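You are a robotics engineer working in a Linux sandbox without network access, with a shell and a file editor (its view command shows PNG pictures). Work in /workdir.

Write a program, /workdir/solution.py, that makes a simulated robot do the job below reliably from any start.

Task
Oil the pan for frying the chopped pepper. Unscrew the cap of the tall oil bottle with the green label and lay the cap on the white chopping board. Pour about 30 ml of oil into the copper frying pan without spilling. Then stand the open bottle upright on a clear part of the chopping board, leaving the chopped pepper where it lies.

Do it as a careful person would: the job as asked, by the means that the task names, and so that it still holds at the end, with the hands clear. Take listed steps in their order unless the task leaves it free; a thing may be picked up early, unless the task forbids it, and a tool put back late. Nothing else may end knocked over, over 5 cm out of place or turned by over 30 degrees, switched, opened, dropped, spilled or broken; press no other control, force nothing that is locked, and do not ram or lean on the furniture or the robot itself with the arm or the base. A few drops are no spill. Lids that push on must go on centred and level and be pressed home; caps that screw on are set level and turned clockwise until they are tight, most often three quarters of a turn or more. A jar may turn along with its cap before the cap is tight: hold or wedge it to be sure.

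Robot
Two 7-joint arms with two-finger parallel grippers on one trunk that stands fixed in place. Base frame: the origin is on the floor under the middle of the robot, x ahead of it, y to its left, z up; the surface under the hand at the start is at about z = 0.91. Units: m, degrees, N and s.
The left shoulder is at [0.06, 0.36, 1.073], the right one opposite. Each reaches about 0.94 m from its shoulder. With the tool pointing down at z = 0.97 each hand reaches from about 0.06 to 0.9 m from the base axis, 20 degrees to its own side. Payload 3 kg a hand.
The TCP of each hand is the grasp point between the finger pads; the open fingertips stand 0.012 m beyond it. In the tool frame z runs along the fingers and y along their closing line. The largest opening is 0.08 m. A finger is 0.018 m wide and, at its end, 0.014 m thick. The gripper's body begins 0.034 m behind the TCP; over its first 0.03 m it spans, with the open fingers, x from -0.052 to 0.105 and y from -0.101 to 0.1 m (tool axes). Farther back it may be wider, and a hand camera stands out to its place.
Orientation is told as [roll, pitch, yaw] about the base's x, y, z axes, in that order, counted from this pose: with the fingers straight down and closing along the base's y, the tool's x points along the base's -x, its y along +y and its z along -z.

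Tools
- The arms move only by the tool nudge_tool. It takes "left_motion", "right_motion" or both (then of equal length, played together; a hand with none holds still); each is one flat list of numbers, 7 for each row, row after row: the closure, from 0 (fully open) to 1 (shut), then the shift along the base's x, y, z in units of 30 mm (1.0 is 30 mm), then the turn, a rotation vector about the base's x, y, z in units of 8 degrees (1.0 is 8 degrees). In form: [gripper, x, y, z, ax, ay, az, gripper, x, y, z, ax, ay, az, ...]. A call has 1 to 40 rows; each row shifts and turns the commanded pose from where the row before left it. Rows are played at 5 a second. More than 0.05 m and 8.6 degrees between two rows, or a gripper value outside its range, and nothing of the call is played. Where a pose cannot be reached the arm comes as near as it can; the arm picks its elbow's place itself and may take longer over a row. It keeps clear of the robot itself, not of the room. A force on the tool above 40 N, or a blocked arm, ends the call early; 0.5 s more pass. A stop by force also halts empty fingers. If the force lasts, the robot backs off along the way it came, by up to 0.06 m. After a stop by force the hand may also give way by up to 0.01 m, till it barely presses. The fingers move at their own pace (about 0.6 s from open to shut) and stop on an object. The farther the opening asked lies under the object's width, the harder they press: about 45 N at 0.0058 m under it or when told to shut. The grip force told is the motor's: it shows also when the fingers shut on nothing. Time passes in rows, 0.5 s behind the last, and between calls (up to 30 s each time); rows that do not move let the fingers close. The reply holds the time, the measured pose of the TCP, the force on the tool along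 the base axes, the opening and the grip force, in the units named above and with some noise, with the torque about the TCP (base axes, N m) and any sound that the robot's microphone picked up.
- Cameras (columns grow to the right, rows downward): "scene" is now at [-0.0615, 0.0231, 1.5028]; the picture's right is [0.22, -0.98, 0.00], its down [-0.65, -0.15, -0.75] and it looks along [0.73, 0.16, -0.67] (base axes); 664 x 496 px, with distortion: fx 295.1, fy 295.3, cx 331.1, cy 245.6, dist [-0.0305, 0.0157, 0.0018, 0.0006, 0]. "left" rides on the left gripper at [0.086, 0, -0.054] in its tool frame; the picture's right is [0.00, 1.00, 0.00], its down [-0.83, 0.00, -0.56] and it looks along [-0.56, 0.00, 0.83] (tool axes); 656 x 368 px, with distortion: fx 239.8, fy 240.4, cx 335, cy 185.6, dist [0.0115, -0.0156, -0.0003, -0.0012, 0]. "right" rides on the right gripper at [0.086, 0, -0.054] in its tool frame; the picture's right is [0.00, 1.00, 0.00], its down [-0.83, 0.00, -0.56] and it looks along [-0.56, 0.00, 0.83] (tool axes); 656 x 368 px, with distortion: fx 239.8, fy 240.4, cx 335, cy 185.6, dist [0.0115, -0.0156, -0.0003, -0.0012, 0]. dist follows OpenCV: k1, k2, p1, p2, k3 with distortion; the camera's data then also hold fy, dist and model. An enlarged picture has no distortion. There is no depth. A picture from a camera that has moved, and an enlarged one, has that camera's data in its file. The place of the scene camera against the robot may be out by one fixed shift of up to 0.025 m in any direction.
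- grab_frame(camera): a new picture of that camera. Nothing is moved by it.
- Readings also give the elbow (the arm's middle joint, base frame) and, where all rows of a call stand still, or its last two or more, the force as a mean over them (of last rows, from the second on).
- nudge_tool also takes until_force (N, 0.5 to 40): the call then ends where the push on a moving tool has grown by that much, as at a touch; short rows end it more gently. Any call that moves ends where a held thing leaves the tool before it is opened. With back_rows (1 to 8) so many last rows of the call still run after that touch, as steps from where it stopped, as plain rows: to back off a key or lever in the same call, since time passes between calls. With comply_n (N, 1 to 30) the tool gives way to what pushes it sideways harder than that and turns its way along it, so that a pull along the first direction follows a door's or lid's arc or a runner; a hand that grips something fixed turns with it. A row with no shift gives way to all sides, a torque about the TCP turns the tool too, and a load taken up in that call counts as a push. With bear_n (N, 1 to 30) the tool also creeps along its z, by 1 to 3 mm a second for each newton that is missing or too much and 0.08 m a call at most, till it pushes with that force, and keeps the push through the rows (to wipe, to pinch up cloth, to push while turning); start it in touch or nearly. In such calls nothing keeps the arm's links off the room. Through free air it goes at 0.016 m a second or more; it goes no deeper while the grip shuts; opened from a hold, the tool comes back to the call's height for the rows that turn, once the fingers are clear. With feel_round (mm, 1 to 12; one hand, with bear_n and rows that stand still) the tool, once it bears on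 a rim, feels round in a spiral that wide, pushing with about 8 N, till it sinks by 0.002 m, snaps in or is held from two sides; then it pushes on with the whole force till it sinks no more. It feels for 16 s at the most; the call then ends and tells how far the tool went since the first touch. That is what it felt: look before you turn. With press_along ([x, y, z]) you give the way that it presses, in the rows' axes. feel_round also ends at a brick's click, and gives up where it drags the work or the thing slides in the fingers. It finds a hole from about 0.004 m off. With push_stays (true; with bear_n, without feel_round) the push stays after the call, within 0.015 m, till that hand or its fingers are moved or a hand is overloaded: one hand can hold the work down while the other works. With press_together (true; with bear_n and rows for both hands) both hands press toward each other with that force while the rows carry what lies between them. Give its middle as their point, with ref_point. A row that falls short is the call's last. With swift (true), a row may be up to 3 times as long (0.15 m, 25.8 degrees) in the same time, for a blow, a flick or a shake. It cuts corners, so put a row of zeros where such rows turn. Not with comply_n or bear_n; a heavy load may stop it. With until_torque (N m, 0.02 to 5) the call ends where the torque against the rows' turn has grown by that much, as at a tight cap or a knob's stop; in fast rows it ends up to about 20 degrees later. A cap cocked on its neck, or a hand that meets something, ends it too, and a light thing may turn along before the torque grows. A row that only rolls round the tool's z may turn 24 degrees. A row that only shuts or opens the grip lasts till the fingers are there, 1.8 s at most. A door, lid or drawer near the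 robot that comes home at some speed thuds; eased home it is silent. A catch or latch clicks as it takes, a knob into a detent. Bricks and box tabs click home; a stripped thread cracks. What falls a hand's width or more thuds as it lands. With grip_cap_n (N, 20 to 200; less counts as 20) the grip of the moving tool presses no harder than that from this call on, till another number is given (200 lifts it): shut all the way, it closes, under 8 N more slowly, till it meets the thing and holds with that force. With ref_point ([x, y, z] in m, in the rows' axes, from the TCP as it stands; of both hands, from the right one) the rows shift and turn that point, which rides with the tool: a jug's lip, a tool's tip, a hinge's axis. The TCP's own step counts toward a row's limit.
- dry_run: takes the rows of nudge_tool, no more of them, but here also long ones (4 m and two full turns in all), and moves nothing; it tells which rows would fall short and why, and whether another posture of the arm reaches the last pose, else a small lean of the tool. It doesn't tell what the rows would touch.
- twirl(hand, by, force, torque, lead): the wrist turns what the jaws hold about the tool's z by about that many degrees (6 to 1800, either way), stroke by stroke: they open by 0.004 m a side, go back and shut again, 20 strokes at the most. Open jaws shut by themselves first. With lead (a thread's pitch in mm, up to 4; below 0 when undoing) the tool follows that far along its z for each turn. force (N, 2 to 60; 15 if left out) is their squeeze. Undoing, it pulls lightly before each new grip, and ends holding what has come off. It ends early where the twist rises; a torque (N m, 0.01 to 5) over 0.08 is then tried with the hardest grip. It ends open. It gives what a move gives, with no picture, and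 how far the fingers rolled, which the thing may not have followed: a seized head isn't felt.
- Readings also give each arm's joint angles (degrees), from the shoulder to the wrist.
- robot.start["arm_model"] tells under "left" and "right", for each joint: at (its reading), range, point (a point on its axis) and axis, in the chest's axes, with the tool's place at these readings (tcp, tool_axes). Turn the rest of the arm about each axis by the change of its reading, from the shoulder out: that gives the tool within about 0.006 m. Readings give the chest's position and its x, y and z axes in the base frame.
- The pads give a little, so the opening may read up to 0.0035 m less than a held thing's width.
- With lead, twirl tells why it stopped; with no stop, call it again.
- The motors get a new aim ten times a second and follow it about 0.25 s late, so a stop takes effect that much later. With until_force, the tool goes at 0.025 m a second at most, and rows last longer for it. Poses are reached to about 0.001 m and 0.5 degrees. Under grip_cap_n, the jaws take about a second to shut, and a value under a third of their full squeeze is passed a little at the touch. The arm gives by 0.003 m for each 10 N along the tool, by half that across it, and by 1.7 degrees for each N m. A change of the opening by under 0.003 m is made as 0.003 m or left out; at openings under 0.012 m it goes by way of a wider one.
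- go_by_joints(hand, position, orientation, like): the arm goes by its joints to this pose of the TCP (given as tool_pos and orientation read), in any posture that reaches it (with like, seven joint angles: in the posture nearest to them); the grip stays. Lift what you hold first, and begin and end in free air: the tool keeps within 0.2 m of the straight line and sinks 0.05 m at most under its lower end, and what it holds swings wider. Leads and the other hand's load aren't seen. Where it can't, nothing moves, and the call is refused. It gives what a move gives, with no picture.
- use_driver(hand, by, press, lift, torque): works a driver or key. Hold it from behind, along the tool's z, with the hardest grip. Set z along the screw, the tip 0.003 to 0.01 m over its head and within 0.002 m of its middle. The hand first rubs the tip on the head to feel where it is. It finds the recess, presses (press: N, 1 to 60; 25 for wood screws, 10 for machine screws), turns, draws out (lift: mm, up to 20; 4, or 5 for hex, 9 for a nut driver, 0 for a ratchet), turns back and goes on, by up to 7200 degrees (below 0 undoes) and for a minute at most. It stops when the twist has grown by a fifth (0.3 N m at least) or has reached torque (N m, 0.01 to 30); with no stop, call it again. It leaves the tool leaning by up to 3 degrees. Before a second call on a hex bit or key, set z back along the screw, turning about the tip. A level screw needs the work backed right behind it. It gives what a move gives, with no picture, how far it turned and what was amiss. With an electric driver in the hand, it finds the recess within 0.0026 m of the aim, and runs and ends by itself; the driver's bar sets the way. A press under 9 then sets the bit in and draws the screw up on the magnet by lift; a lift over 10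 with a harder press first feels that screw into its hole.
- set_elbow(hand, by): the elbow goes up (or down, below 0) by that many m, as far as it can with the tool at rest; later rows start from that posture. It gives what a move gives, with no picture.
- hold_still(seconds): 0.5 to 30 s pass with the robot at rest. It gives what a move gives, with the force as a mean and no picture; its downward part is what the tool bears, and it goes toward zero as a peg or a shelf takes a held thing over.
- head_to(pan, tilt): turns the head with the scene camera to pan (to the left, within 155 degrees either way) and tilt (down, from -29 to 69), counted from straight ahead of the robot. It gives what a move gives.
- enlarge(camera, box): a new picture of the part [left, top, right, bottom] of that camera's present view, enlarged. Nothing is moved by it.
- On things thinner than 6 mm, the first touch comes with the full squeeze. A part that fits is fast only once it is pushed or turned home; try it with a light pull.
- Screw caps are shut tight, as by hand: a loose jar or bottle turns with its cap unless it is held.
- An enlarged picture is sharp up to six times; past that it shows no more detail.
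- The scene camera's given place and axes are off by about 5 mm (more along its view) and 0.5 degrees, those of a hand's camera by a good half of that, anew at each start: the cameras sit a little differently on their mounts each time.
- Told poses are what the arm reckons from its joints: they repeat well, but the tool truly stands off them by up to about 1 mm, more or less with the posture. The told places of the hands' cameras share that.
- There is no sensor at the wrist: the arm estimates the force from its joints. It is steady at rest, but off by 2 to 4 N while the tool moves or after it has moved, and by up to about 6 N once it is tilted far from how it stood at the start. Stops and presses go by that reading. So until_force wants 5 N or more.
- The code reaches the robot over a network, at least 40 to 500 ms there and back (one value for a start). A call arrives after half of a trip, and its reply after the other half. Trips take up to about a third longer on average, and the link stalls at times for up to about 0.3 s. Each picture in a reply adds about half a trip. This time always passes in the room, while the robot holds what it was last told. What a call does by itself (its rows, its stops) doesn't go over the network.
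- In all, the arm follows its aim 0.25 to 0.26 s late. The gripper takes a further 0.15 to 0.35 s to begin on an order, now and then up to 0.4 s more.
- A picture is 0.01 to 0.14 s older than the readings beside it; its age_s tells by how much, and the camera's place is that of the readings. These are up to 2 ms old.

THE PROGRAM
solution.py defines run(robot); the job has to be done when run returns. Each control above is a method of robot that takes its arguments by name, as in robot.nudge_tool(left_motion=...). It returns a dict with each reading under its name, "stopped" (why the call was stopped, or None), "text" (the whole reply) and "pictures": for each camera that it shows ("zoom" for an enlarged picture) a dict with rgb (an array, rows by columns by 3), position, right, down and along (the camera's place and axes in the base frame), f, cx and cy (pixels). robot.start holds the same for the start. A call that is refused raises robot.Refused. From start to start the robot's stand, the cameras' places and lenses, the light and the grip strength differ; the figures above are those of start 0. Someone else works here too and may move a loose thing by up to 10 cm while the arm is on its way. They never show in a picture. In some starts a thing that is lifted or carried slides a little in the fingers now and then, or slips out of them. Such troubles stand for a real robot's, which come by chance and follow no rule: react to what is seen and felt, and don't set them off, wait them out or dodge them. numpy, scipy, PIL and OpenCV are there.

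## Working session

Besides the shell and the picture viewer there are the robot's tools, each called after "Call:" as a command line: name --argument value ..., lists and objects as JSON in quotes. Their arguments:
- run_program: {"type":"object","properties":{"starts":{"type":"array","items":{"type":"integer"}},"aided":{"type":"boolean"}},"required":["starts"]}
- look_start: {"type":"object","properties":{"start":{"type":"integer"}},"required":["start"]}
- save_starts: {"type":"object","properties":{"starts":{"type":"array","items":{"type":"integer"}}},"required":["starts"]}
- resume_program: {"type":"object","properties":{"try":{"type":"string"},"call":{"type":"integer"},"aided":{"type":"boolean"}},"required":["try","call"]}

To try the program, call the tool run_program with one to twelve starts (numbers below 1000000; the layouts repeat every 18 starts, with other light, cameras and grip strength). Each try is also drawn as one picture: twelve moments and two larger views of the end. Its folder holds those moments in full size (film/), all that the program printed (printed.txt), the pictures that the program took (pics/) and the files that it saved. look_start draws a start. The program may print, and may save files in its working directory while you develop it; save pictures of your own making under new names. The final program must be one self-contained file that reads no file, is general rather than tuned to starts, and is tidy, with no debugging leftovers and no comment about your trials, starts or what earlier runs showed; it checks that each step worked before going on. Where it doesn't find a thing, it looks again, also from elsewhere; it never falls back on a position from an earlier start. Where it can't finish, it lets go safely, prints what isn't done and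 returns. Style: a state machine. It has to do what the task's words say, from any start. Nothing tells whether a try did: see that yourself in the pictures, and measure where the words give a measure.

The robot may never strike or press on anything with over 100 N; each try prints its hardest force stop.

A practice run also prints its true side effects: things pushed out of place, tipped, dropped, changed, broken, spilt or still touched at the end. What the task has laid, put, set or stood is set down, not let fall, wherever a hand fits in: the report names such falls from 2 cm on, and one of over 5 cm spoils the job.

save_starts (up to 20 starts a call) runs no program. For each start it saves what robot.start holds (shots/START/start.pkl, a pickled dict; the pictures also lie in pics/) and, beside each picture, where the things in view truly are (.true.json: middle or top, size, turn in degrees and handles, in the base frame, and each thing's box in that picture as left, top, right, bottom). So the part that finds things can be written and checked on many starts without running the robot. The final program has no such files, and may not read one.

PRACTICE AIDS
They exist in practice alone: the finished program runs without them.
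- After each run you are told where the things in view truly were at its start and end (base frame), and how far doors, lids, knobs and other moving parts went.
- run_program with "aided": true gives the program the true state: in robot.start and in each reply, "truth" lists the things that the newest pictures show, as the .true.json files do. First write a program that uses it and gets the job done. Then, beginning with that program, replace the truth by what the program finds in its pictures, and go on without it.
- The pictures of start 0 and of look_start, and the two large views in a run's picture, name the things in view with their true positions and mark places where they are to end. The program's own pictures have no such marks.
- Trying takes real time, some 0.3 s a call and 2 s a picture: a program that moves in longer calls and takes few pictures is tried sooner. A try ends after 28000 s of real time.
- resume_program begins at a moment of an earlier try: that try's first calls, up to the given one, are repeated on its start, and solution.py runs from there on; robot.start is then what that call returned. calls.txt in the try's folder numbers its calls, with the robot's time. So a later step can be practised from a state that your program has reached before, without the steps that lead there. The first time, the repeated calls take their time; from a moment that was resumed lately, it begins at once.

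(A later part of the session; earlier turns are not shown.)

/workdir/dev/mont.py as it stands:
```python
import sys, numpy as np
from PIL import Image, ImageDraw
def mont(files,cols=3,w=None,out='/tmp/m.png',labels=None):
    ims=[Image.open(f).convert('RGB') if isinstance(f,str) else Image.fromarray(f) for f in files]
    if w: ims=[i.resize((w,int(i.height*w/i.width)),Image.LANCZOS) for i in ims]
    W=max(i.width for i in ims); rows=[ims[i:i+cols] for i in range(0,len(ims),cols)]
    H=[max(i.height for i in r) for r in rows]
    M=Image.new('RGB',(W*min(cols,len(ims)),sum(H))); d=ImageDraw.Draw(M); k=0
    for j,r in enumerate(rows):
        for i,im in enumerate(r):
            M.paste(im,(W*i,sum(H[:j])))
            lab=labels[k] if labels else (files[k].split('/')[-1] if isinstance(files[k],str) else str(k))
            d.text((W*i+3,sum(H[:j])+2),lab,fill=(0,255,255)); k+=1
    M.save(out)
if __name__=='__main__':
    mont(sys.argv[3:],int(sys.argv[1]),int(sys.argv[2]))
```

Call:
resume_program --try "048_start2001" --call 80

```text
start 2001: the program ran to its end; ended at 136 s after 9 calls; force stops 0; side effects: oil is still touched; picture: runs/049_start2001/film.png
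truly, at the start (base frame, m): olive oil bottle middle [0.525, -0.15, 1.054], turned -90.0 degrees; frying pan middle [0.505, 0.347, 0.953], turned -90.0 degrees; chopping board top [0.81, -0.07, 0.919], turned -88.0 degrees; lid middle [0.525, -0.15, 1.191], turned -90.0 degrees
truly, at the end (base frame, m): olive oil bottle middle [0.487, -0.133, 1.056], turned -90.0 degrees; frying pan middle [0.505, 0.347, 0.953], turned -90.0 degrees; chopping board top [0.81, -0.07, 0.919], turned -88.0 degrees; lid middle [0.708, -0.113, 0.929], turned 176.0 degrees; jalapeno piece middle [0.756, -0.118, 0.922], turned -93.0 degrees; jalapeno piece middle [0.756, -0.11, 0.922], turned -85.0 degrees; jalapeno piece middle [0.761, -0.126, 0.921], turned -91.0 degrees; jalapeno piece middle [0.765, -0.113, 0.922], turned -89.0 degrees; jalapeno piece middle [0.762, -0.13, 0.923], turned -91.0 degrees; jalapeno piece middle [0.766, -0.096, 0.928], turned -124.0 degrees; jalapeno piece middle [0.771, -0.111, 0.928], turned -113.0 degrees; jalapeno piece middle [0.765, -0.138, 0.922], turned -91.0 degrees; jalapeno piece middle [0.767, -0.094, 0.922], turned -90.0 degrees; jalapeno piece middle [0.772, -0.103, 0.926], turned -79.0 degrees; jalapeno piece middle [0.774, -0.12, 0.926], turned -82.0 degrees; jalapeno piece middle [0.776, -0.112, 0.922], turned -90.0 degrees
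truly, parts that move: top drawer unit drawer slides from 0 (shut) to 475 (open) mm: 0 at the start, 0 to 0 on the way, 0 at the end; gas range front left knob turns from 0 (shut) to 160 (open) degrees: 0 at the start, 0 to 0 on the way, 0 at the end; second drawer unit drawer slides from 0 (shut) to 475 (open) mm: 0 at the start, 0 to 0 on the way, 0 at the end
[ 0.709 -0.11   0.979] [0.5, -15.2, -35.9] [-0.6, -0.6, -0.2] [34.3, 44.2, 2.5, 70.7, -3.0, 50.0, 1.6]
stopped in row 8 (left hand): the arm wa [ 0.718 -0.111  0.966] [ 0.718 -0.116  0.937] [0.1, 0.0, -0.9] [-0.05, -0.12, 0.18] [0.2951, 0.1969, 1.231]
   rest [0.2, -0.5, -0.8] right [1.5, -0.1, -7.0]
stopped in row 9 (left hand): the arm wa [ 0.722 -0.112  0.948] [ 0.718 -0.116  0.937] [0.6, -0.4, -1.2] [0.08, -0.07, 0.07] [0.3001, 0.1938, 1.2201]
   rest [0.4, -0.6, -1.5] right [2.0, -0.7, -6.6]
None [ 0.72  -0.114  0.938] [ 0.718 -0.116  0.937] [0.6, 0.0, -0.7] [0.14, -0.19, -0.01] [0.3011, 0.1919, 1.2161]
   rest [0.4, -0.1, -0.9] right [-6.1, -8.3, -3.2]
```

```bash
cd /workdir; ls runs/049_start2001/pics runs/049_start2001/film; python3 dev/mont.py 2 640 $(ls runs/049_start2001/pics/*scene.png | tail -1) $(ls runs/049_start2001/pics/*zoom.png | tail -1)
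```

```text
runs/049_start2001/film:
00_0s.png
01_13s.png
02_20s.png
03_32s.png
04_38s.png
05_51s.png
06_60s.png
07_106s.png
08_114s.png
09_129s.png
10_129s.png
11_136s.png

runs/049_start2001/pics:
098_left.json
098_left.png
099_scene.json
099_scene.png
100_zoom.json
100_zoom.png
```

View /workdir/runs/049_start2001/film.png

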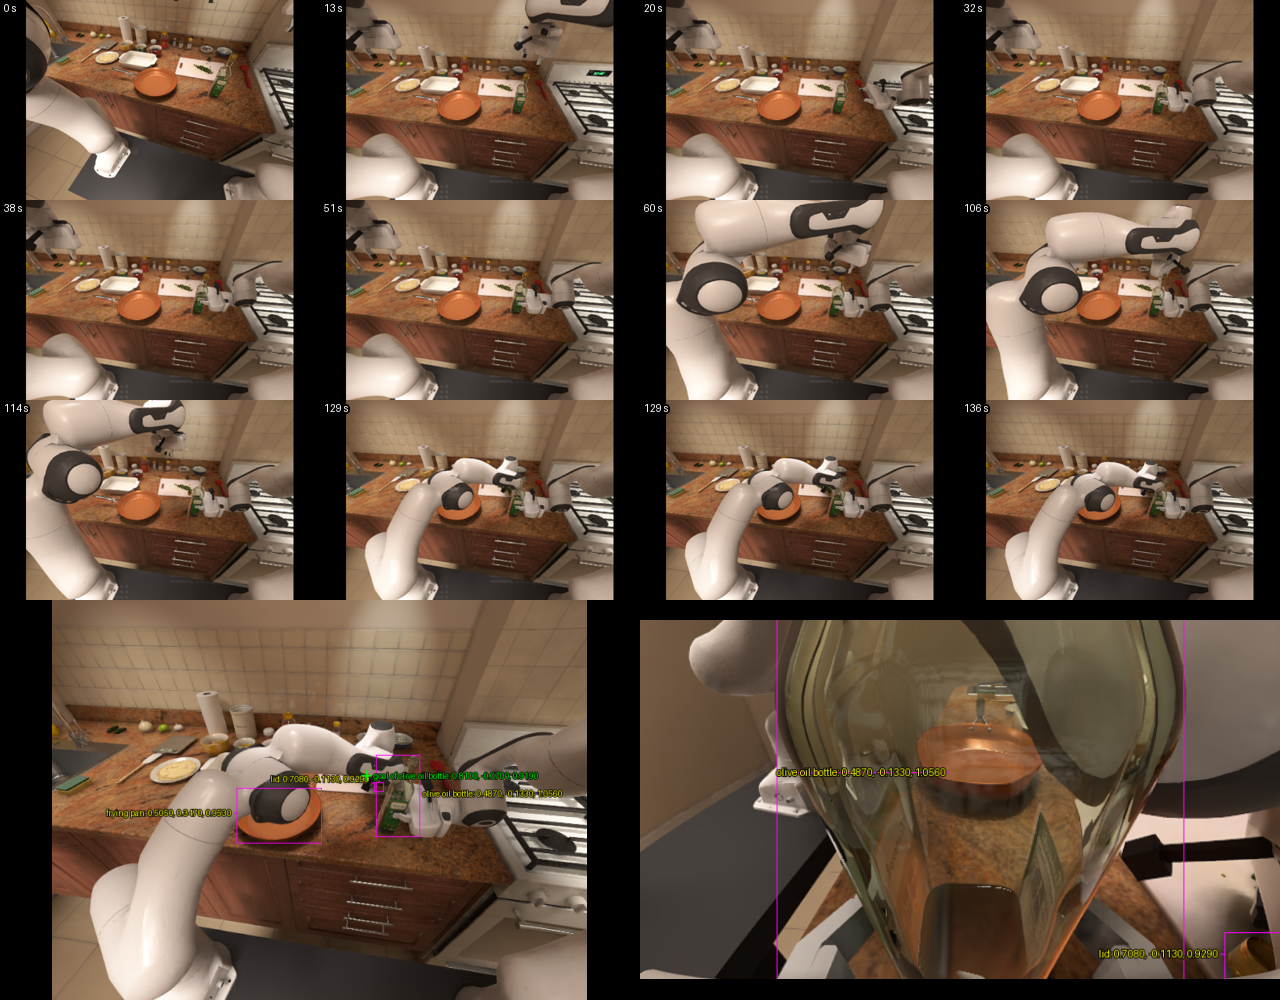

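```bash
cd /workdir; ls dev; wc -l dev/p1_see.py dev/p2_do.py; cat dev/build.sh
```

```text
aided1.py
build.sh
final_v1.py
final_v2.py
geo.py
kin.py
lev3.py
level.py
lib0.py
mont.py
p1_see.py
p2_do.py
p3_dbg.py
side2.py
t_all.py
t_clear.py
t_col.py
t_hold.py
t_lab.py
t_see.py
t_shift.py
t_shift2.py
t_shift3.py
t_shift4.py
t_shift5.py
tr.sh
x_big.py
x_cal.py
x_cal2.py
x_cal3.py
x_cal4.py
x_desc.py
x_drop.py
x_find.py
x_inj.py
x_inj2.py
x_res.py
x_side.py
  404 dev/p1_see.py
  659 dev/p2_do.py
 1063 total
cd /workdir
if [ "$1" = final ]; then cat dev/p1_see.py dev/p2_do.py > solution.py; else cat dev/p1_see.py dev/p2_do.py dev/p3_dbg.py $2 > solution.py; fi
python3 -m py_compile solution.py && rm -rf __pycache__
```

```bash
cd /workdir; cat dev/p2_do.py | sed -n 1,420p
```

```text
# ---------------------------------------------------------------- the robot

class Setback(Exception):
    """A step did not go as it should."""


def within_reach(hand, point, reach):
    """The point, drawn toward the hand's shoulder till it is no farther from it than reach."""
    outward = at_height(point - SHOULDER[hand], 0)
    return point - outward * max(1 - reach / np.linalg.norm(outward), 0)


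class Rig:
    """The robot's controls, in terms of poses."""

    def __init__(self, robot):
        self.robot = robot
        self.readings = dict(robot.start)
        self.closure = {"left": 0.0, "right": 0.0}
        self.scene = robot.start["pictures"]["scene"]
        self.scene_shift = np.zeros(3)

    def call(self, control, **arguments):
        try:
            reply = getattr(self.robot, control)(**arguments)
        except self.robot.Refused as refusal:
            raise Setback(f"{control} was refused: {refusal}") from refusal
        self.readings.update(reply)
        return reply

    def pose(self, hand):
        axes = Rotation.from_euler("xyz", self.readings[hand + "_orientation"], degrees=True).as_matrix()
        return np.array(self.readings[hand + "_tool_pos"]), axes @ down_axes(0)

    def grips(self, hand, narrowest, widest):
        return self.closure[hand] == 1 and narrowest < self.readings[hand + "_gripper_width"] < widest

    def jaws(self, hand, closure, **options):
        self.closure[hand] = closure
        self.call("nudge_tool", **{hand + "_motion": [closure, 0, 0, 0, 0, 0, 0] * 3}, **options)

    def nudge(self, hand, shift, rotation=(0, 0, 0), step=0.035, swing=7.0, **options):
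        """Shifts and turns the hand, easing in and out; tells why it was stopped, if it was."""
        count = int(np.ceil(max(np.linalg.norm(shift) / step, np.linalg.norm(rotation) / swing, 1)))
        shares = np.r_[1 / 3, 2 / 3, np.ones(count - 1), 2 / 3, 1 / 3] if count > 2 else np.ones(count)
        way = np.r_[np.divide(shift, 0.03), np.divide(rotation, 8)]
        rows = [np.r_[self.closure[hand], way * share] for share in shares / shares.sum()]
        for first in range(0, len(rows), 40):
            motion = {hand + "_motion": np.ravel(rows[first:first + 40]).tolist()}
            stopped = self.call("nudge_tool", **motion, **options)["stopped"]
            if stopped:
                return stopped
        return None

    def way_to(self, hand, position, axes):
        here, facing = self.pose(hand)
        return position - here, Rotation.from_matrix(axes @ facing.T).as_rotvec(degrees=True)

    def move(self, hand, position, axes, slack=0.012, **options):
        """Takes the hand straight to a pose, and makes sure that it is there."""
        for _ in range(2):
            stopped = self.nudge(hand, *self.way_to(hand, position, axes), **options)
            if stopped:
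                raise Setback(f"the {hand} hand was stopped: {stopped}")
            shift, rotation = map(np.linalg.norm, self.way_to(hand, position, axes))
            if shift < slack and rotation < 4:
                return
        raise Setback(f"the {hand} hand stays {shift:.3f} m and {rotation:.0f} degrees from its aim")

    def lower(self, hand, z):
        """Lowers the hand till its load lands, with the TCP at about z. An early touch is tried more firmly."""
        for force, early in ((7, 0.007), (10, 0.012), (13, 0.016)):
            if not self.nudge(hand, (z - 0.016 - self.pose(hand)[0][2]) * UP, step=0.003, until_force=force):
                break
            if self.pose(hand)[0][2] < z + early:
                return
            self.nudge(hand, 0.004 * UP)
        raise Setback(f"what the {hand} hand holds did not land where it should")

    def rise(self, hand):
        """Draws the hand back along its fingers, then up above the bottle's height."""
        position, axes = self.pose(hand)
        if position[2] < CLEAR_Z - 0.01:
            position = position - 0.1 * axes[:, 2] + 0.02 * UP
            position[2] = min(position[2], CLEAR_Z)
            self.nudge(hand, *self.way_to(hand, position, axes), step=0.02)
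        if position[2] < CLEAR_Z - 0.01:
            position = within_reach(hand, at_height(position, CLEAR_Z), 0.68)
            self.nudge(hand, *self.way_to(hand, position, axes))

    def park(self, hand):
        self.rise(hand)
        self.move(hand, PARK[hand], down_axes(0), slack=0.05)

    def look(self, camera):
        pic = self.call("grab_frame", camera=camera)["pictures"][camera]
        if camera != "scene":
            return pic
        self.scene = pic
        return self.corrected(pic)

    def look_round(self, head_pose):
        self.call("head_to", pan=head_pose[0], tilt=head_pose[1])
        return self.look("scene")

    def corrected(self, scene_pic):
        return dict(scene_pic, position=scene_pic["position"] + self.scene_shift)

    def zoom(self, point, radius):
        """An enlarged picture of the scene round a point."""
        view = self.corrected(self.scene)
        size = np.array(view["rgb"].shape[1::-1])
        half = np.minimum(size * view["f"] * radius / ((point - view["position"]) @ view["along"]) / size[1], size / 2)
        middle = np.clip(project(view, point), half, size - half)
        box = [int(edge) for edge in (*(middle - half), *(middle + half))]
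        return self.corrected(self.call("enlarge", camera="scene", box=box)["pictures"]["zoom"])

    def sight_cap(self, hand, top, above, reach):
        """Middle of the cap's top, from two turns of the wrist so that the camera's own error cancels, or None."""
        sightings = []
        for yaw in (-65, 35) if hand == "left" else (40, -60):
            for _ in range(2):
                self.move(hand, top + above * UP, down_axes(yaw))
                seen = fit_cap(self.look(hand), top, reach)
                if seen is None:
                    return None
                if apart(seen, top) < 0.02:
                    break
                top = seen
            sightings.append((seen[:2], self.pose(hand)[1][:2, :2]))
        (first, first_axes), (second, second_axes) = sightings
        error = np.linalg.solve(first_axes - second_axes, first - second)
        return at_height(first - first_axes @ error, top[2]) if np.linalg.norm(error) < 0.015 else None


# ---------------------------------------------------------------- the job

State = Enum("State", "FIND_BOTTLE GRASP_BOTTLE UNSCREW_CAP LAY_CAP POUR STAND_BOTTLE CHECK DONE "
                      "RECOVER REGRIP FIND_CAP PICK_CAP")


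class Job:
    """One method for each state; each does its step, checks it and returns the next state."""

    def __init__(self, robot):
        self.rig = Rig(robot)
        self.foot, self.facing = None, 90.0      # where the bottle last stood
        self.hold = None                         # how it sits in the right hand, while it is held
        self.cap_off, self.cap_held = False, False
        self.cap = None                          # middle of the cap's top, where it was last seen
        self.cap_laid, self.cap_picks = False, 0
        self.board, self.pan, self.gauge = None, None, None
        self.oil, self.flow_tilt = 0.0, None
        self.bottle_stood = False

    @property
    def poured(self):
        return self.oil >= OIL_ML - OIL_SHORT_ML

    def undone(self):
        steps = [(self.cap_off, "unscrewing the cap"), (self.cap_laid, "laying the cap on the board"),
                 (self.poured, f"pouring {OIL_ML:.0f} ml (about {self.oil:.0f} ml are in the pan)"),
                 (self.bottle_stood, "standing the bottle on the board")]
        return [name for done, name in steps if not done]

    def next_step(self):
        if self.cap_off and not self.cap_laid:
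            return State.LAY_CAP if self.cap_held else State.FIND_CAP
        if self.bottle_stood:
            return State.CHECK
        if self.hold is None:
            return State.FIND_BOTTLE
        if not self.cap_off:
            return State.UNSCREW_CAP
        return State.STAND_BOTTLE if self.poured else State.POUR

    # ------------------------------------------------------------ taking the bottle

    def see_bottle(self, near, facings):
        return fit_standing_bottle(self.rig.zoom(near + 0.11 * UP, 0.15), near, facings)

    def confirm_bottle(self, within):
        seen = self.see_bottle(self.foot, [self.facing])
        if seen is None or apart(seen[0], self.foot) > within:
            raise Setback("the bottle is no longer where it was")
        return seen

    def search_bottle(self):
        for attempt, head_pose in enumerate(HEAD_POSES[:1] + HEAD_POSES):
            if attempt == 1:
                self.rig.park("right")
            rough = spot_bottle(self.rig.look_round(head_pose))
            if rough is not None and self.board is not None and self.board.inset(rough) > 0:
                rough = at_height(rough, BOARD_Z)
            seen = None if rough is None else self.see_bottle(rough, range(50, 131, 20))
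            if seen is not None:
                return seen
        raise Setback("no upright bottle with a green label is in sight")

    def find_bottle(self):
        """Finds the bottle by its label, fixes its place by its cap, and brings the hand down beside it."""
        rig = self.rig
        rig.rise("right")
        rig.park("left")
        self.foot, self.facing = self.search_bottle()
        if not self.cap_off:
            top = rig.sight_cap("right", self.foot + CAP_TOP * UP, 0.09, 0.08)
            if top is None:
                raise Setback("the cap is not seen on the bottle")
            seen_foot, _ = self.confirm_bottle(0.008)
            self.foot = top - CAP_TOP * UP
            shift = fit_camera_shift(rig.zoom(seen_foot + 0.17 * UP, 0.17), self.foot, seen_foot, self.facing)
            if np.linalg.norm(rig.scene_shift + shift) > 0.06:
                raise Setback("the cap is not seen over the label")
            rig.scene_shift = rig.scene_shift + shift
        for back, height in ((0.14, 0.34), (0.13, 0.17), (0.065, GRIP_HEIGHT)):
            self.confirm_bottle(0.008)
            rig.move("right", self.foot - back * heading(self.facing) + height * UP, side_axes(self.facing))
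        return State.GRASP_BOTTLE

    def grasp_bottle(self):
        """From just beside the bottle, takes it by its body."""
        rig = self.rig
        self.foot, self.facing = self.confirm_bottle(0.03)
        hold = Hold(GRIP_HEIGHT, GRIP_GAP, 0.0)
        position, axes = hold.tool_pose(self.foot, side_axes(self.facing))
        rig.move("right", position - 0.06 * axes[:, 2], axes, slack=0.003)
        rig.move("right", position, axes, step=0.005, until_force=10)
        self.confirm_bottle(0.008)
        rig.jaws("right", 1.0)
        self.hold = hold
        self.check_hold()
        return self.next_step()

    # ------------------------------------------------------------ moving the bottle

    def bottle_pose(self):
        return self.hold.bottle_pose(*self.rig.pose("right"))

    def tilt(self):
        return float(np.degrees(np.arccos(np.clip(self.bottle_pose()[1][2, 0], -1, 1))))

    def near_board(self, point):
        return self.board is not None and self.board.inset(point) > -0.05

    def check_hold(self, strict=True, pic=None):
        """Sees how the bottle sits in the fingers. A small slide is allowed for, a large one is a setback."""
        foot, axes = self.bottle_pose()
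        pic = self.rig.zoom(foot + 0.1 * axes[:, 0], 0.15) if pic is None else pic
        if not self.rig.grips("right", 0.045, 0.076):
            raise Setback("the bottle is not in the hand")
        hold = fit_hold(pic, self.rig.pose("right"), self.hold)
        if hold is not None and (abs(np.subtract(hold, self.hold)) > [0.003, 0.004, 2.7]).any():
            self.hold = hold
        if strict and (hold is None or not hold.well_seated()):
            raise Setback("the bottle is not seen well seated in the fingers")

    def carry(self, waist, axes, strict=True, slack=0.012, watch=None):
        """Takes the bottle's waist to a place in short legs, calling watch before each and checking the hold after."""
        for _ in range(40):
            if watch is not None:
                watch()
            foot, now = self.bottle_pose()
            shift = waist - foot - GRIP_HEIGHT * now[:, 0]
            rotation = Rotation.from_matrix(axes @ now.T).as_rotvec(degrees=True)
            legs = int(np.ceil(max(np.linalg.norm(shift) / 0.035, np.linalg.norm(rotation) / 15, 1)))
            then = turn(rotation, 1 / legs) @ now
            then_foot = foot + GRIP_HEIGHT * (now[:, 0] - then[:, 0]) + shift / legs
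            self.rig.move("right", *self.hold.tool_pose(then_foot, then), slack=slack, step=0.012, swing=4)
            self.check_hold(strict)
            if legs == 1:
                return
        raise Setback("the bottle does not follow the hand")

    def carry_upright(self, place, facing, strict=True, watch=None):
        """Lifts the bottle a little and takes it to just above a place."""
        foot, axes = self.bottle_pose()
        z = (BOARD_Z if self.near_board(foot) else place[2]) + 0.018 + GRIP_HEIGHT
        if foot[2] + GRIP_HEIGHT < z - 0.005:
            self.carry(at_height(foot, z), axes, strict)
        self.carry(at_height(place, z), side_axes(facing), strict, watch=watch)

    def set_down(self, z):
        foot, _ = self.bottle_pose()
        self.rig.lower("right", self.rig.pose("right")[0][2] + z - foot[2])
        self.check_hold(strict=False)
        foot, axes = self.bottle_pose()
        self.foot, self.facing = at_height(foot, z), azimuth(axes[:, 2])

    def let_go(self):
        """Opens the hand, slowly at first, and draws it back from the standing bottle."""
        self.rig.jaws("right", 0.16)
        self.rig.jaws("right", 0.0)
        self.hold = None
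        self.rig.nudge("right", -0.06 * heading(self.facing), step=0.015)

    def put_back(self):
        """Stands the held bottle where it last stood."""
        self.tip_back()
        foot, axes = self.bottle_pose()
        self.carry(foot + GRIP_HEIGHT * UP, side_axes(azimuth(axes[:, 2])), strict=False)
        near_pan = self.pan is not None and apart(foot, self.pan) < PAN_RADIUS + 0.07
        if near_pan or self.near_board(foot) or apart(foot, self.foot) > 0.02:
            self.carry_upright(self.foot, self.facing, strict=False)
        self.set_down(self.foot[2])
        self.let_go()

    def regrip(self):
        self.put_back()
        return State.GRASP_BOTTLE

    # ------------------------------------------------------------ the board and the cap

    def survey_board(self):
        """Looks down on the board with the left camera, and gives that picture."""
        rig = self.rig
        rig.rise("left")
        guess = self.board or fit_board(rig.look("scene"), WORK_CENTRE, 0.45) or Board(WORK_CENTRE + [0.1, 0], 0)
        centre = guess.centre[:2]
        for aside in (0.0, 0.12, -0.1):
            stand = within_reach("left", at_height(centre + [-0.18, 0.12 + aside], CLEAR_Z), 0.68)
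            rig.move("left", stand, down_axes(-25, 10), slack=0.03)
            pic = rig.look("left")
            board = fit_board(pic, centre, 0.3)
            if board is not None:
                self.board = board
                return pic
        raise Setback("the chopping board is not in sight")

    def unscrew_cap(self):
        """The right hand holds the bottle on the counter, within reach of the left, which undoes the cap."""
        rig = self.rig
        if apart(self.foot, SHOULDER["left"]) > 0.665:
            self.carry_upright(self.unscrewing_place(), self.facing)
            self.set_down(self.foot[2])
        rig.rise("left")
        foot, axes = self.bottle_pose()
        top = at_height(foot + CAP_TOP * axes[:, 0], self.foot[2] + CAP_TOP)
        rig.move("left", top + [-0.03, 0.03, 0.07], down_axes(-45), slack=0.03)
        top = rig.sight_cap("left", top, 0.027, 0.03)
        if top is None:
            raise Setback("the cap is not seen on the bottle")
        rig.move("left", top + 0.027 * UP, down_axes(0))
        rig.move("left", top - 0.005 * UP, down_axes(0), slack=0.002, step=0.012)
        reply = rig.call("twirl", hand="left", by=-900, force=30, torque=2, lead=-3)
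        if "come off" not in reply["text"]:
            rig.jaws("left", 0.0)
            raise Setback(f"the cap has not come off: {reply['stopped']}")
        self.cap_off, self.cap = True, top
        return self.lift_cap()

    def unscrewing_place(self):
        """The free place nearest to the bottle at which the left hand reaches over the cap."""
        pic = self.rig.look("scene")
        pan, board = self.find_pan(), fit_board(pic, WORK_CENTRE, 0.45)
        places = plan_grid(self.foot, 0.25, 0.005, self.foot[2]).reshape(-1, 3)
        free = (apart(places, pan) > PAN_RADIUS + 0.08) & (places[:, 0] > min(self.foot[0], pan[0]) - 0.03)
        if board is not None:
            free &= board.inset(places) < -0.07
        cost = apart(places, self.foot) + 10 * np.maximum(apart(places, SHOULDER["left"]) - 0.65, 0)
        return places[np.argmin(np.where(free, cost, np.inf))]

    def lift_cap(self):
        self.rig.jaws("left", 1.0, grip_cap_n=20)
        self.cap_held = True
        self.rig.nudge("left", 0.035 * UP, step=0.008)
        self.check_cap()
        return State.LAY_CAP

    def check_cap(self):
        if not self.rig.grips("left", 0.016, 0.038):
            raise Setback("the cap is not in the left hand")

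    def lay_cap(self):
        """Lays the cap on a bare part of the board that the left hand reaches, well away from the bottle."""
        rig = self.rig
        pic = self.survey_board()
        self.check_cap()
        places, room = clearance(pic, self.board.centre, 0.25)
        room = np.minimum(room, self.board.inset(places))
        merit = (np.minimum(room, 0.055) - 0.1 * apart(places, SHOULDER["left"])
                 - np.maximum(0.19 - apart(places, self.foot), 0))
        place = places[peak(merit)]
        if room[peak(merit)] < 0.03:
            raise Setback("the board has no room for the cap")
        outward = place - SHOULDER["left"]
        axes = down_axes(azimuth(outward), np.clip(200 * (apart(outward, (0, 0)) - 0.74), 10, 30))
        for height in (0.22, 0.1):
            self.cap = rig.pose("left")[0]
            rig.move("left", place - height * axes[:, 2], axes, slack=0.02)
            self.check_cap()
        self.cap = place + CAP_HEIGHT * UP
        _, room = clearance(rig.look("left"), place, 0.03)
        if room[len(room) // 2, len(room) // 2] < 0.02:
            raise Setback("the place for the cap is no longer bare")
        rig.move("left", place + 0.036 * UP, axes, step=0.015)
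        rig.lower("left", BOARD_Z + CAP_HEIGHT)
        self.release_cap()
        self.see_cap_on_board(rig.look("left"))
        return self.next_step()

    def release_cap(self):
        """Opens the hand, and does so afresh if the cap goes aside with a finger; then draws the hand back."""
        rig = self.rig
        held = cap_offset(rig.look("left"), *rig.pose("left"))
        for _ in range(4):
            rig.jaws("left", 0.25)
            if abs(cap_offset(rig.look("left"), *rig.pose("left")) - held) < 0.006:
                break
            rig.jaws("left", 1.0)
            rig.nudge("left", -0.002 * UP, step=0.001, until_force=7)
        rig.jaws("left", 0.25)
        self.cap_held = False
        rig.nudge("left", -0.08 * rig.pose("left")[1][:, 2], step=0.02)
        rig.closure["left"] = 0.0

    def see_cap_on_board(self, pic):
        cap = fit_cap(pic, self.cap, 0.13, self.board)
```

```bash
cd /workdir; cat dev/p2_do.py | sed -n 420,660p
```

```text
        cap = fit_cap(pic, self.cap, 0.13, self.board)
        self.cap_laid = cap is not None and self.board.inset(cap) > 0.02
        if not self.cap_laid:
            raise Setback("the cap is not seen on the board")
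        self.cap = cap

    def find_cap(self):
        """Looks for a cap that has got away, on the bottle's neck first."""
        rig = self.rig
        rig.jaws("left", 0.0)
        pic = self.survey_board()
        neck = self.foot + CAP_TOP * UP
        if self.hold is not None and fit_cap(rig.zoom(neck, 0.08), neck, 0.02) is not None:
            self.cap_off = False
            return State.UNSCREW_CAP
        near = at_height(self.cap, COUNTER_Z + CAP_HEIGHT)
        top = fit_cap(pic, near, 0.35, self.board)
        for x, y in ((0.45, 0.1), (0.35, -0.05), (0.3, 0.3), (0.55, 0.35)):
            if top is not None:
                break
            rig.move("left", np.array([x, y, CLEAR_Z + 0.03]), down_axes(-20), slack=0.03)
            top = fit_cap(rig.look("left"), near, 0.45, self.board)
        if top is None:
            raise Setback("the cap is not in sight")
        ground = BOARD_Z if self.board.inset(top) > 0 else COUNTER_Z
        self.cap = at_height(top, ground + CAP_HEIGHT)
        if self.cap_picks < MOST_CAP_PICKS or self.board.inset(top) < 0.02:
            return State.PICK_CAP
        print("The cap is left where it fell on the board.")
        self.cap_laid = True
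        return self.next_step()

    def pick_cap(self):
        """Picks the loose cap up again, with the fingers only half open and turned clear of the pepper."""
        rig = self.rig
        self.cap_picks += 1
        outward = self.cap - SHOULDER["left"]
        axes = down_axes(azimuth(outward), np.clip(200 * (apart(outward, (0, 0)) - 0.74), 0, 30))
        axes = clear_of_pepper(self.close_in_on_cap(0.2, axes), self.cap, axes)
        self.close_in_on_cap(0.05, axes)
        rig.jaws("left", 0.375)
        rig.move("left", self.cap - 0.04 * axes[:, 2], axes)
        if rig.nudge("left", *rig.way_to("left", self.cap - 0.004 * UP, axes), step=0.005, until_force=8):
            rig.nudge("left", 0.001 * UP)
        return self.lift_cap()

    def close_in_on_cap(self, distance, axes):
        """Sees the loose cap afresh from this far off, and gives that picture."""
        self.rig.move("left", self.cap - distance * axes[:, 2], axes, slack=0.02)
        pic = self.rig.look("left")
        top = fit_cap(pic, self.cap, 0.05, self.board)
        if top is None:
            raise Setback("the cap is not where it was seen")
        self.cap = top
        return pic

    # ------------------------------------------------------------ pouring

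    def find_pan(self):
        for head_pose in [None] + HEAD_POSES:
            pic = self.rig.look("scene") if head_pose is None else self.rig.look_round(head_pose)
            rough = fit_pan(pic, WORK_CENTRE, 0.55)
            self.pan = None if rough is None else fit_pan(self.rig.zoom(rough, 0.17), rough, 0.04)
            if self.pan is not None:
                return self.pan
        raise Setback("the frying pan is not in sight")

    def tip_to(self, tilt, strict=True):
        """Puts the bottle at this tilt on its way from upright beside the pan to mouth over the middle."""
        tilts = [0, 20, 55, 70]
        back = np.interp(tilt, tilts, [0.24, 0.23, 0.19, 0.185])
        z = COUNTER_Z + np.interp(tilt, tilts, [0.135, 0.147, 0.14, 0.12])
        waist = at_height(self.pan - back * heading(POUR_FACING), z)
        waist = within_reach("right", waist, max(0.76, apart(waist, SHOULDER["right"]) - 0.03))
        self.carry(waist, side_axes(POUR_FACING, tilt), strict, slack=0.02)

    def tip_back(self):
        """Brings the bottle upright beside the pan, if it is tipped over it."""
        if self.pan is None or self.tilt() < 30:
            return
        for tilt in (60, 20, 0):
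            if tilt < self.tilt():
                self.tip_to(tilt, strict=False)

    def watch_pan(self):
        """A picture of pan and label together, in which both are where they should be."""
        pic = self.rig.zoom(self.pan - 0.06 * heading(POUR_FACING) + 0.01 * UP, 0.2)
        pan = fit_pan(pic, self.pan, 0.12)
        if pan is None or apart(pan, self.pan) > 0.015:
            raise Setback("the pan is no longer where it was")
        return pic

    def pour(self):
        """Tips the bottle over the pan till the puddle is as large as the oil asked for makes it."""
        rig = self.rig
        rig.park("left")
        self.find_pan()
        beside_pan = at_height(self.pan - 0.24 * heading(POUR_FACING), COUNTER_Z)
        self.carry_upright(beside_pan, POUR_FACING, watch=self.watch_pan)
        for tilt in (20, 55):
            self.watch_pan()
            self.tip_to(tilt)
        self.gauge = self.gauge or Gauge(self.watch_pan(), self.pan)
        for _ in range(6):
            self.oil = self.gauge.millilitres(self.watch_pan(), self.pan)
            if self.poured:
                self.tip_back()
                return self.next_step()
            self.tip_to(65 if self.flow_tilt is None else self.flow_tilt - 4.5)
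            try:
                self.trickle()
            finally:
                self.tip_by(-12)
            rig.call("hold_still", seconds=4)
        raise Setback("too little oil has come")

    def tip_by(self, degrees):
        self.rig.nudge("right", np.zeros(3), -degrees * self.bottle_pose()[1][:, 1], swing=6)

    def trickle(self):
        """Tips by steps, the smaller the less oil is missing, till what is out and on its way makes the amount."""
        readings = []
        lean = self.hold.lean
        while self.tilt() < 110 and len(readings) < 150:
            pic = self.watch_pan()
            readings.append((self.rig.readings["time_s"], self.gauge.millilitres(pic, self.pan)))
            (then, before), (now, volume) = readings[-2:][0], readings[-1]
            rate = max(volume - before, 0) / max(now - then, 0.5)
            flowing = rate > 0.3
            if flowing:
                self.flow_tilt = self.tilt()
            if volume + FLOW_LAG_S * rate >= OIL_ML:
                return
            self.check_hold(pic=pic)
            if abs(self.hold.lean - lean) > 2.5:
                return
            if flowing:
                self.tip_by(-0.5 if rate > 4 else 0.0)
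            else:
                self.tip_by(np.interp(self.tilt(), [70, 85], [2.0, 0.5]) * np.interp(volume, [0, 18], [1, 0.3]))
        raise Setback("no more oil comes")

    # ------------------------------------------------------------ finishing

    def stand_bottle(self):
        """Stands the bottle on the barest part of the board."""
        rig = self.rig
        self.carry_upright(self.foot, STAND_FACING)
        pic = self.survey_board()
        places, room = clearance(pic, self.board.centre, 0.25)
        margin = np.minimum(room - 0.04, self.board.inset(places) - 0.04)
        merit = np.minimum(margin, 0.02) - 0.04 * apart(places, self.foot)
        place = places[peak(merit)]
        if margin[peak(merit)] < 0.003:
            raise Setback("the board has no room for the bottle")
        self.carry_upright(place, STAND_FACING)
        board = fit_board(rig.look("left"), self.board.centre, 0.15)
        if board is None or apart(board.centre, self.board.centre) > 0.012:
            raise Setback("the board is no longer where it was")
        self.carry_upright(place, STAND_FACING)
        self.set_down(BOARD_Z)
        self.let_go()
        self.bottle_stood = True
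        return State.CHECK

    def check(self):
        """With the hands clear, makes sure that bottle and cap are on the board."""
        self.rig.park("right")
        self.see_cap_on_board(self.survey_board())
        self.rig.park("left")
        seen = self.see_bottle(self.foot, [self.facing])
        if seen is None or self.board.inset(seen[0]) < BOTTLE_HALF:
            self.bottle_stood = False
            raise Setback("the bottle is not seen standing on the board")
        return State.DONE

    # ------------------------------------------------------------ setbacks

    def recover(self):
        """Sees what the hands still hold, and picks the state that mends the setback."""
        self.rig.call("hold_still", seconds=1)
        self.cap_held = self.cap_held and self.rig.grips("left", 0.016, 0.038)
        if self.hold is None:
            return self.next_step()
        if not self.rig.grips("right", 0.02, 0.078):
            self.rig.jaws("right", 0.0)
            self.hold = None
            return self.next_step()
        self.tip_back()
        try:
            self.check_hold()
        except Setback:
            self.rig.rise("left")
            return State.REGRIP
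        return self.next_step()

    def put_cap_down(self):
        if self.cap_held:
            self.rig.rise("left")
            place = at_height(self.foot + [-0.05, 0.16, 0], COUNTER_Z)
            for z in (CLEAR_Z, COUNTER_Z + 0.08):
                self.rig.move("left", at_height(place, z), down_axes(-90), slack=0.03)
            self.rig.nudge("left", -0.08 * UP, step=0.004, until_force=7)
            self.rig.jaws("left", 0.0)

    def put_bottle_down(self):
        try:
            if self.hold is not None:
                self.put_back()
        except Setback:
            if self.tilt() > 15 or not self.rig.nudge("right", -0.08 * UP, step=0.003, until_force=15):
                raise
            self.let_go()
        self.rig.rise("right")

    def give_up(self):
        """Sets down what the hands hold, and takes them out of the way."""
        for action in (self.put_cap_down, lambda: self.rig.park("left"), self.put_bottle_down):
            try:
                action()
            except Setback as setback:
                print(f"While letting go: {setback}.")


def run(robot):
    job = Job(robot)
    state, setbacks = State.FIND_BOTTLE, Counter()
    while state is not State.DONE:
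        try:
            state = getattr(job, state.name.lower())()
        except Setback as setback:
            print(f"{state.name}: {setback}.")
            setbacks[state] += 1
            if setbacks[state] > MOST_SETBACKS:
                job.give_up()
                print("Not done: " + "; ".join(job.undone() or ["the last check"]) + ".")
                return
            state = State.RECOVER
    verdict = "Done" if job.oil < OIL_ML + OIL_OVER_ML else "Too much oil was poured"
    print(f"{verdict}: about {job.oil:.0f} ml are in the pan; cap and bottle are on the board.")
```

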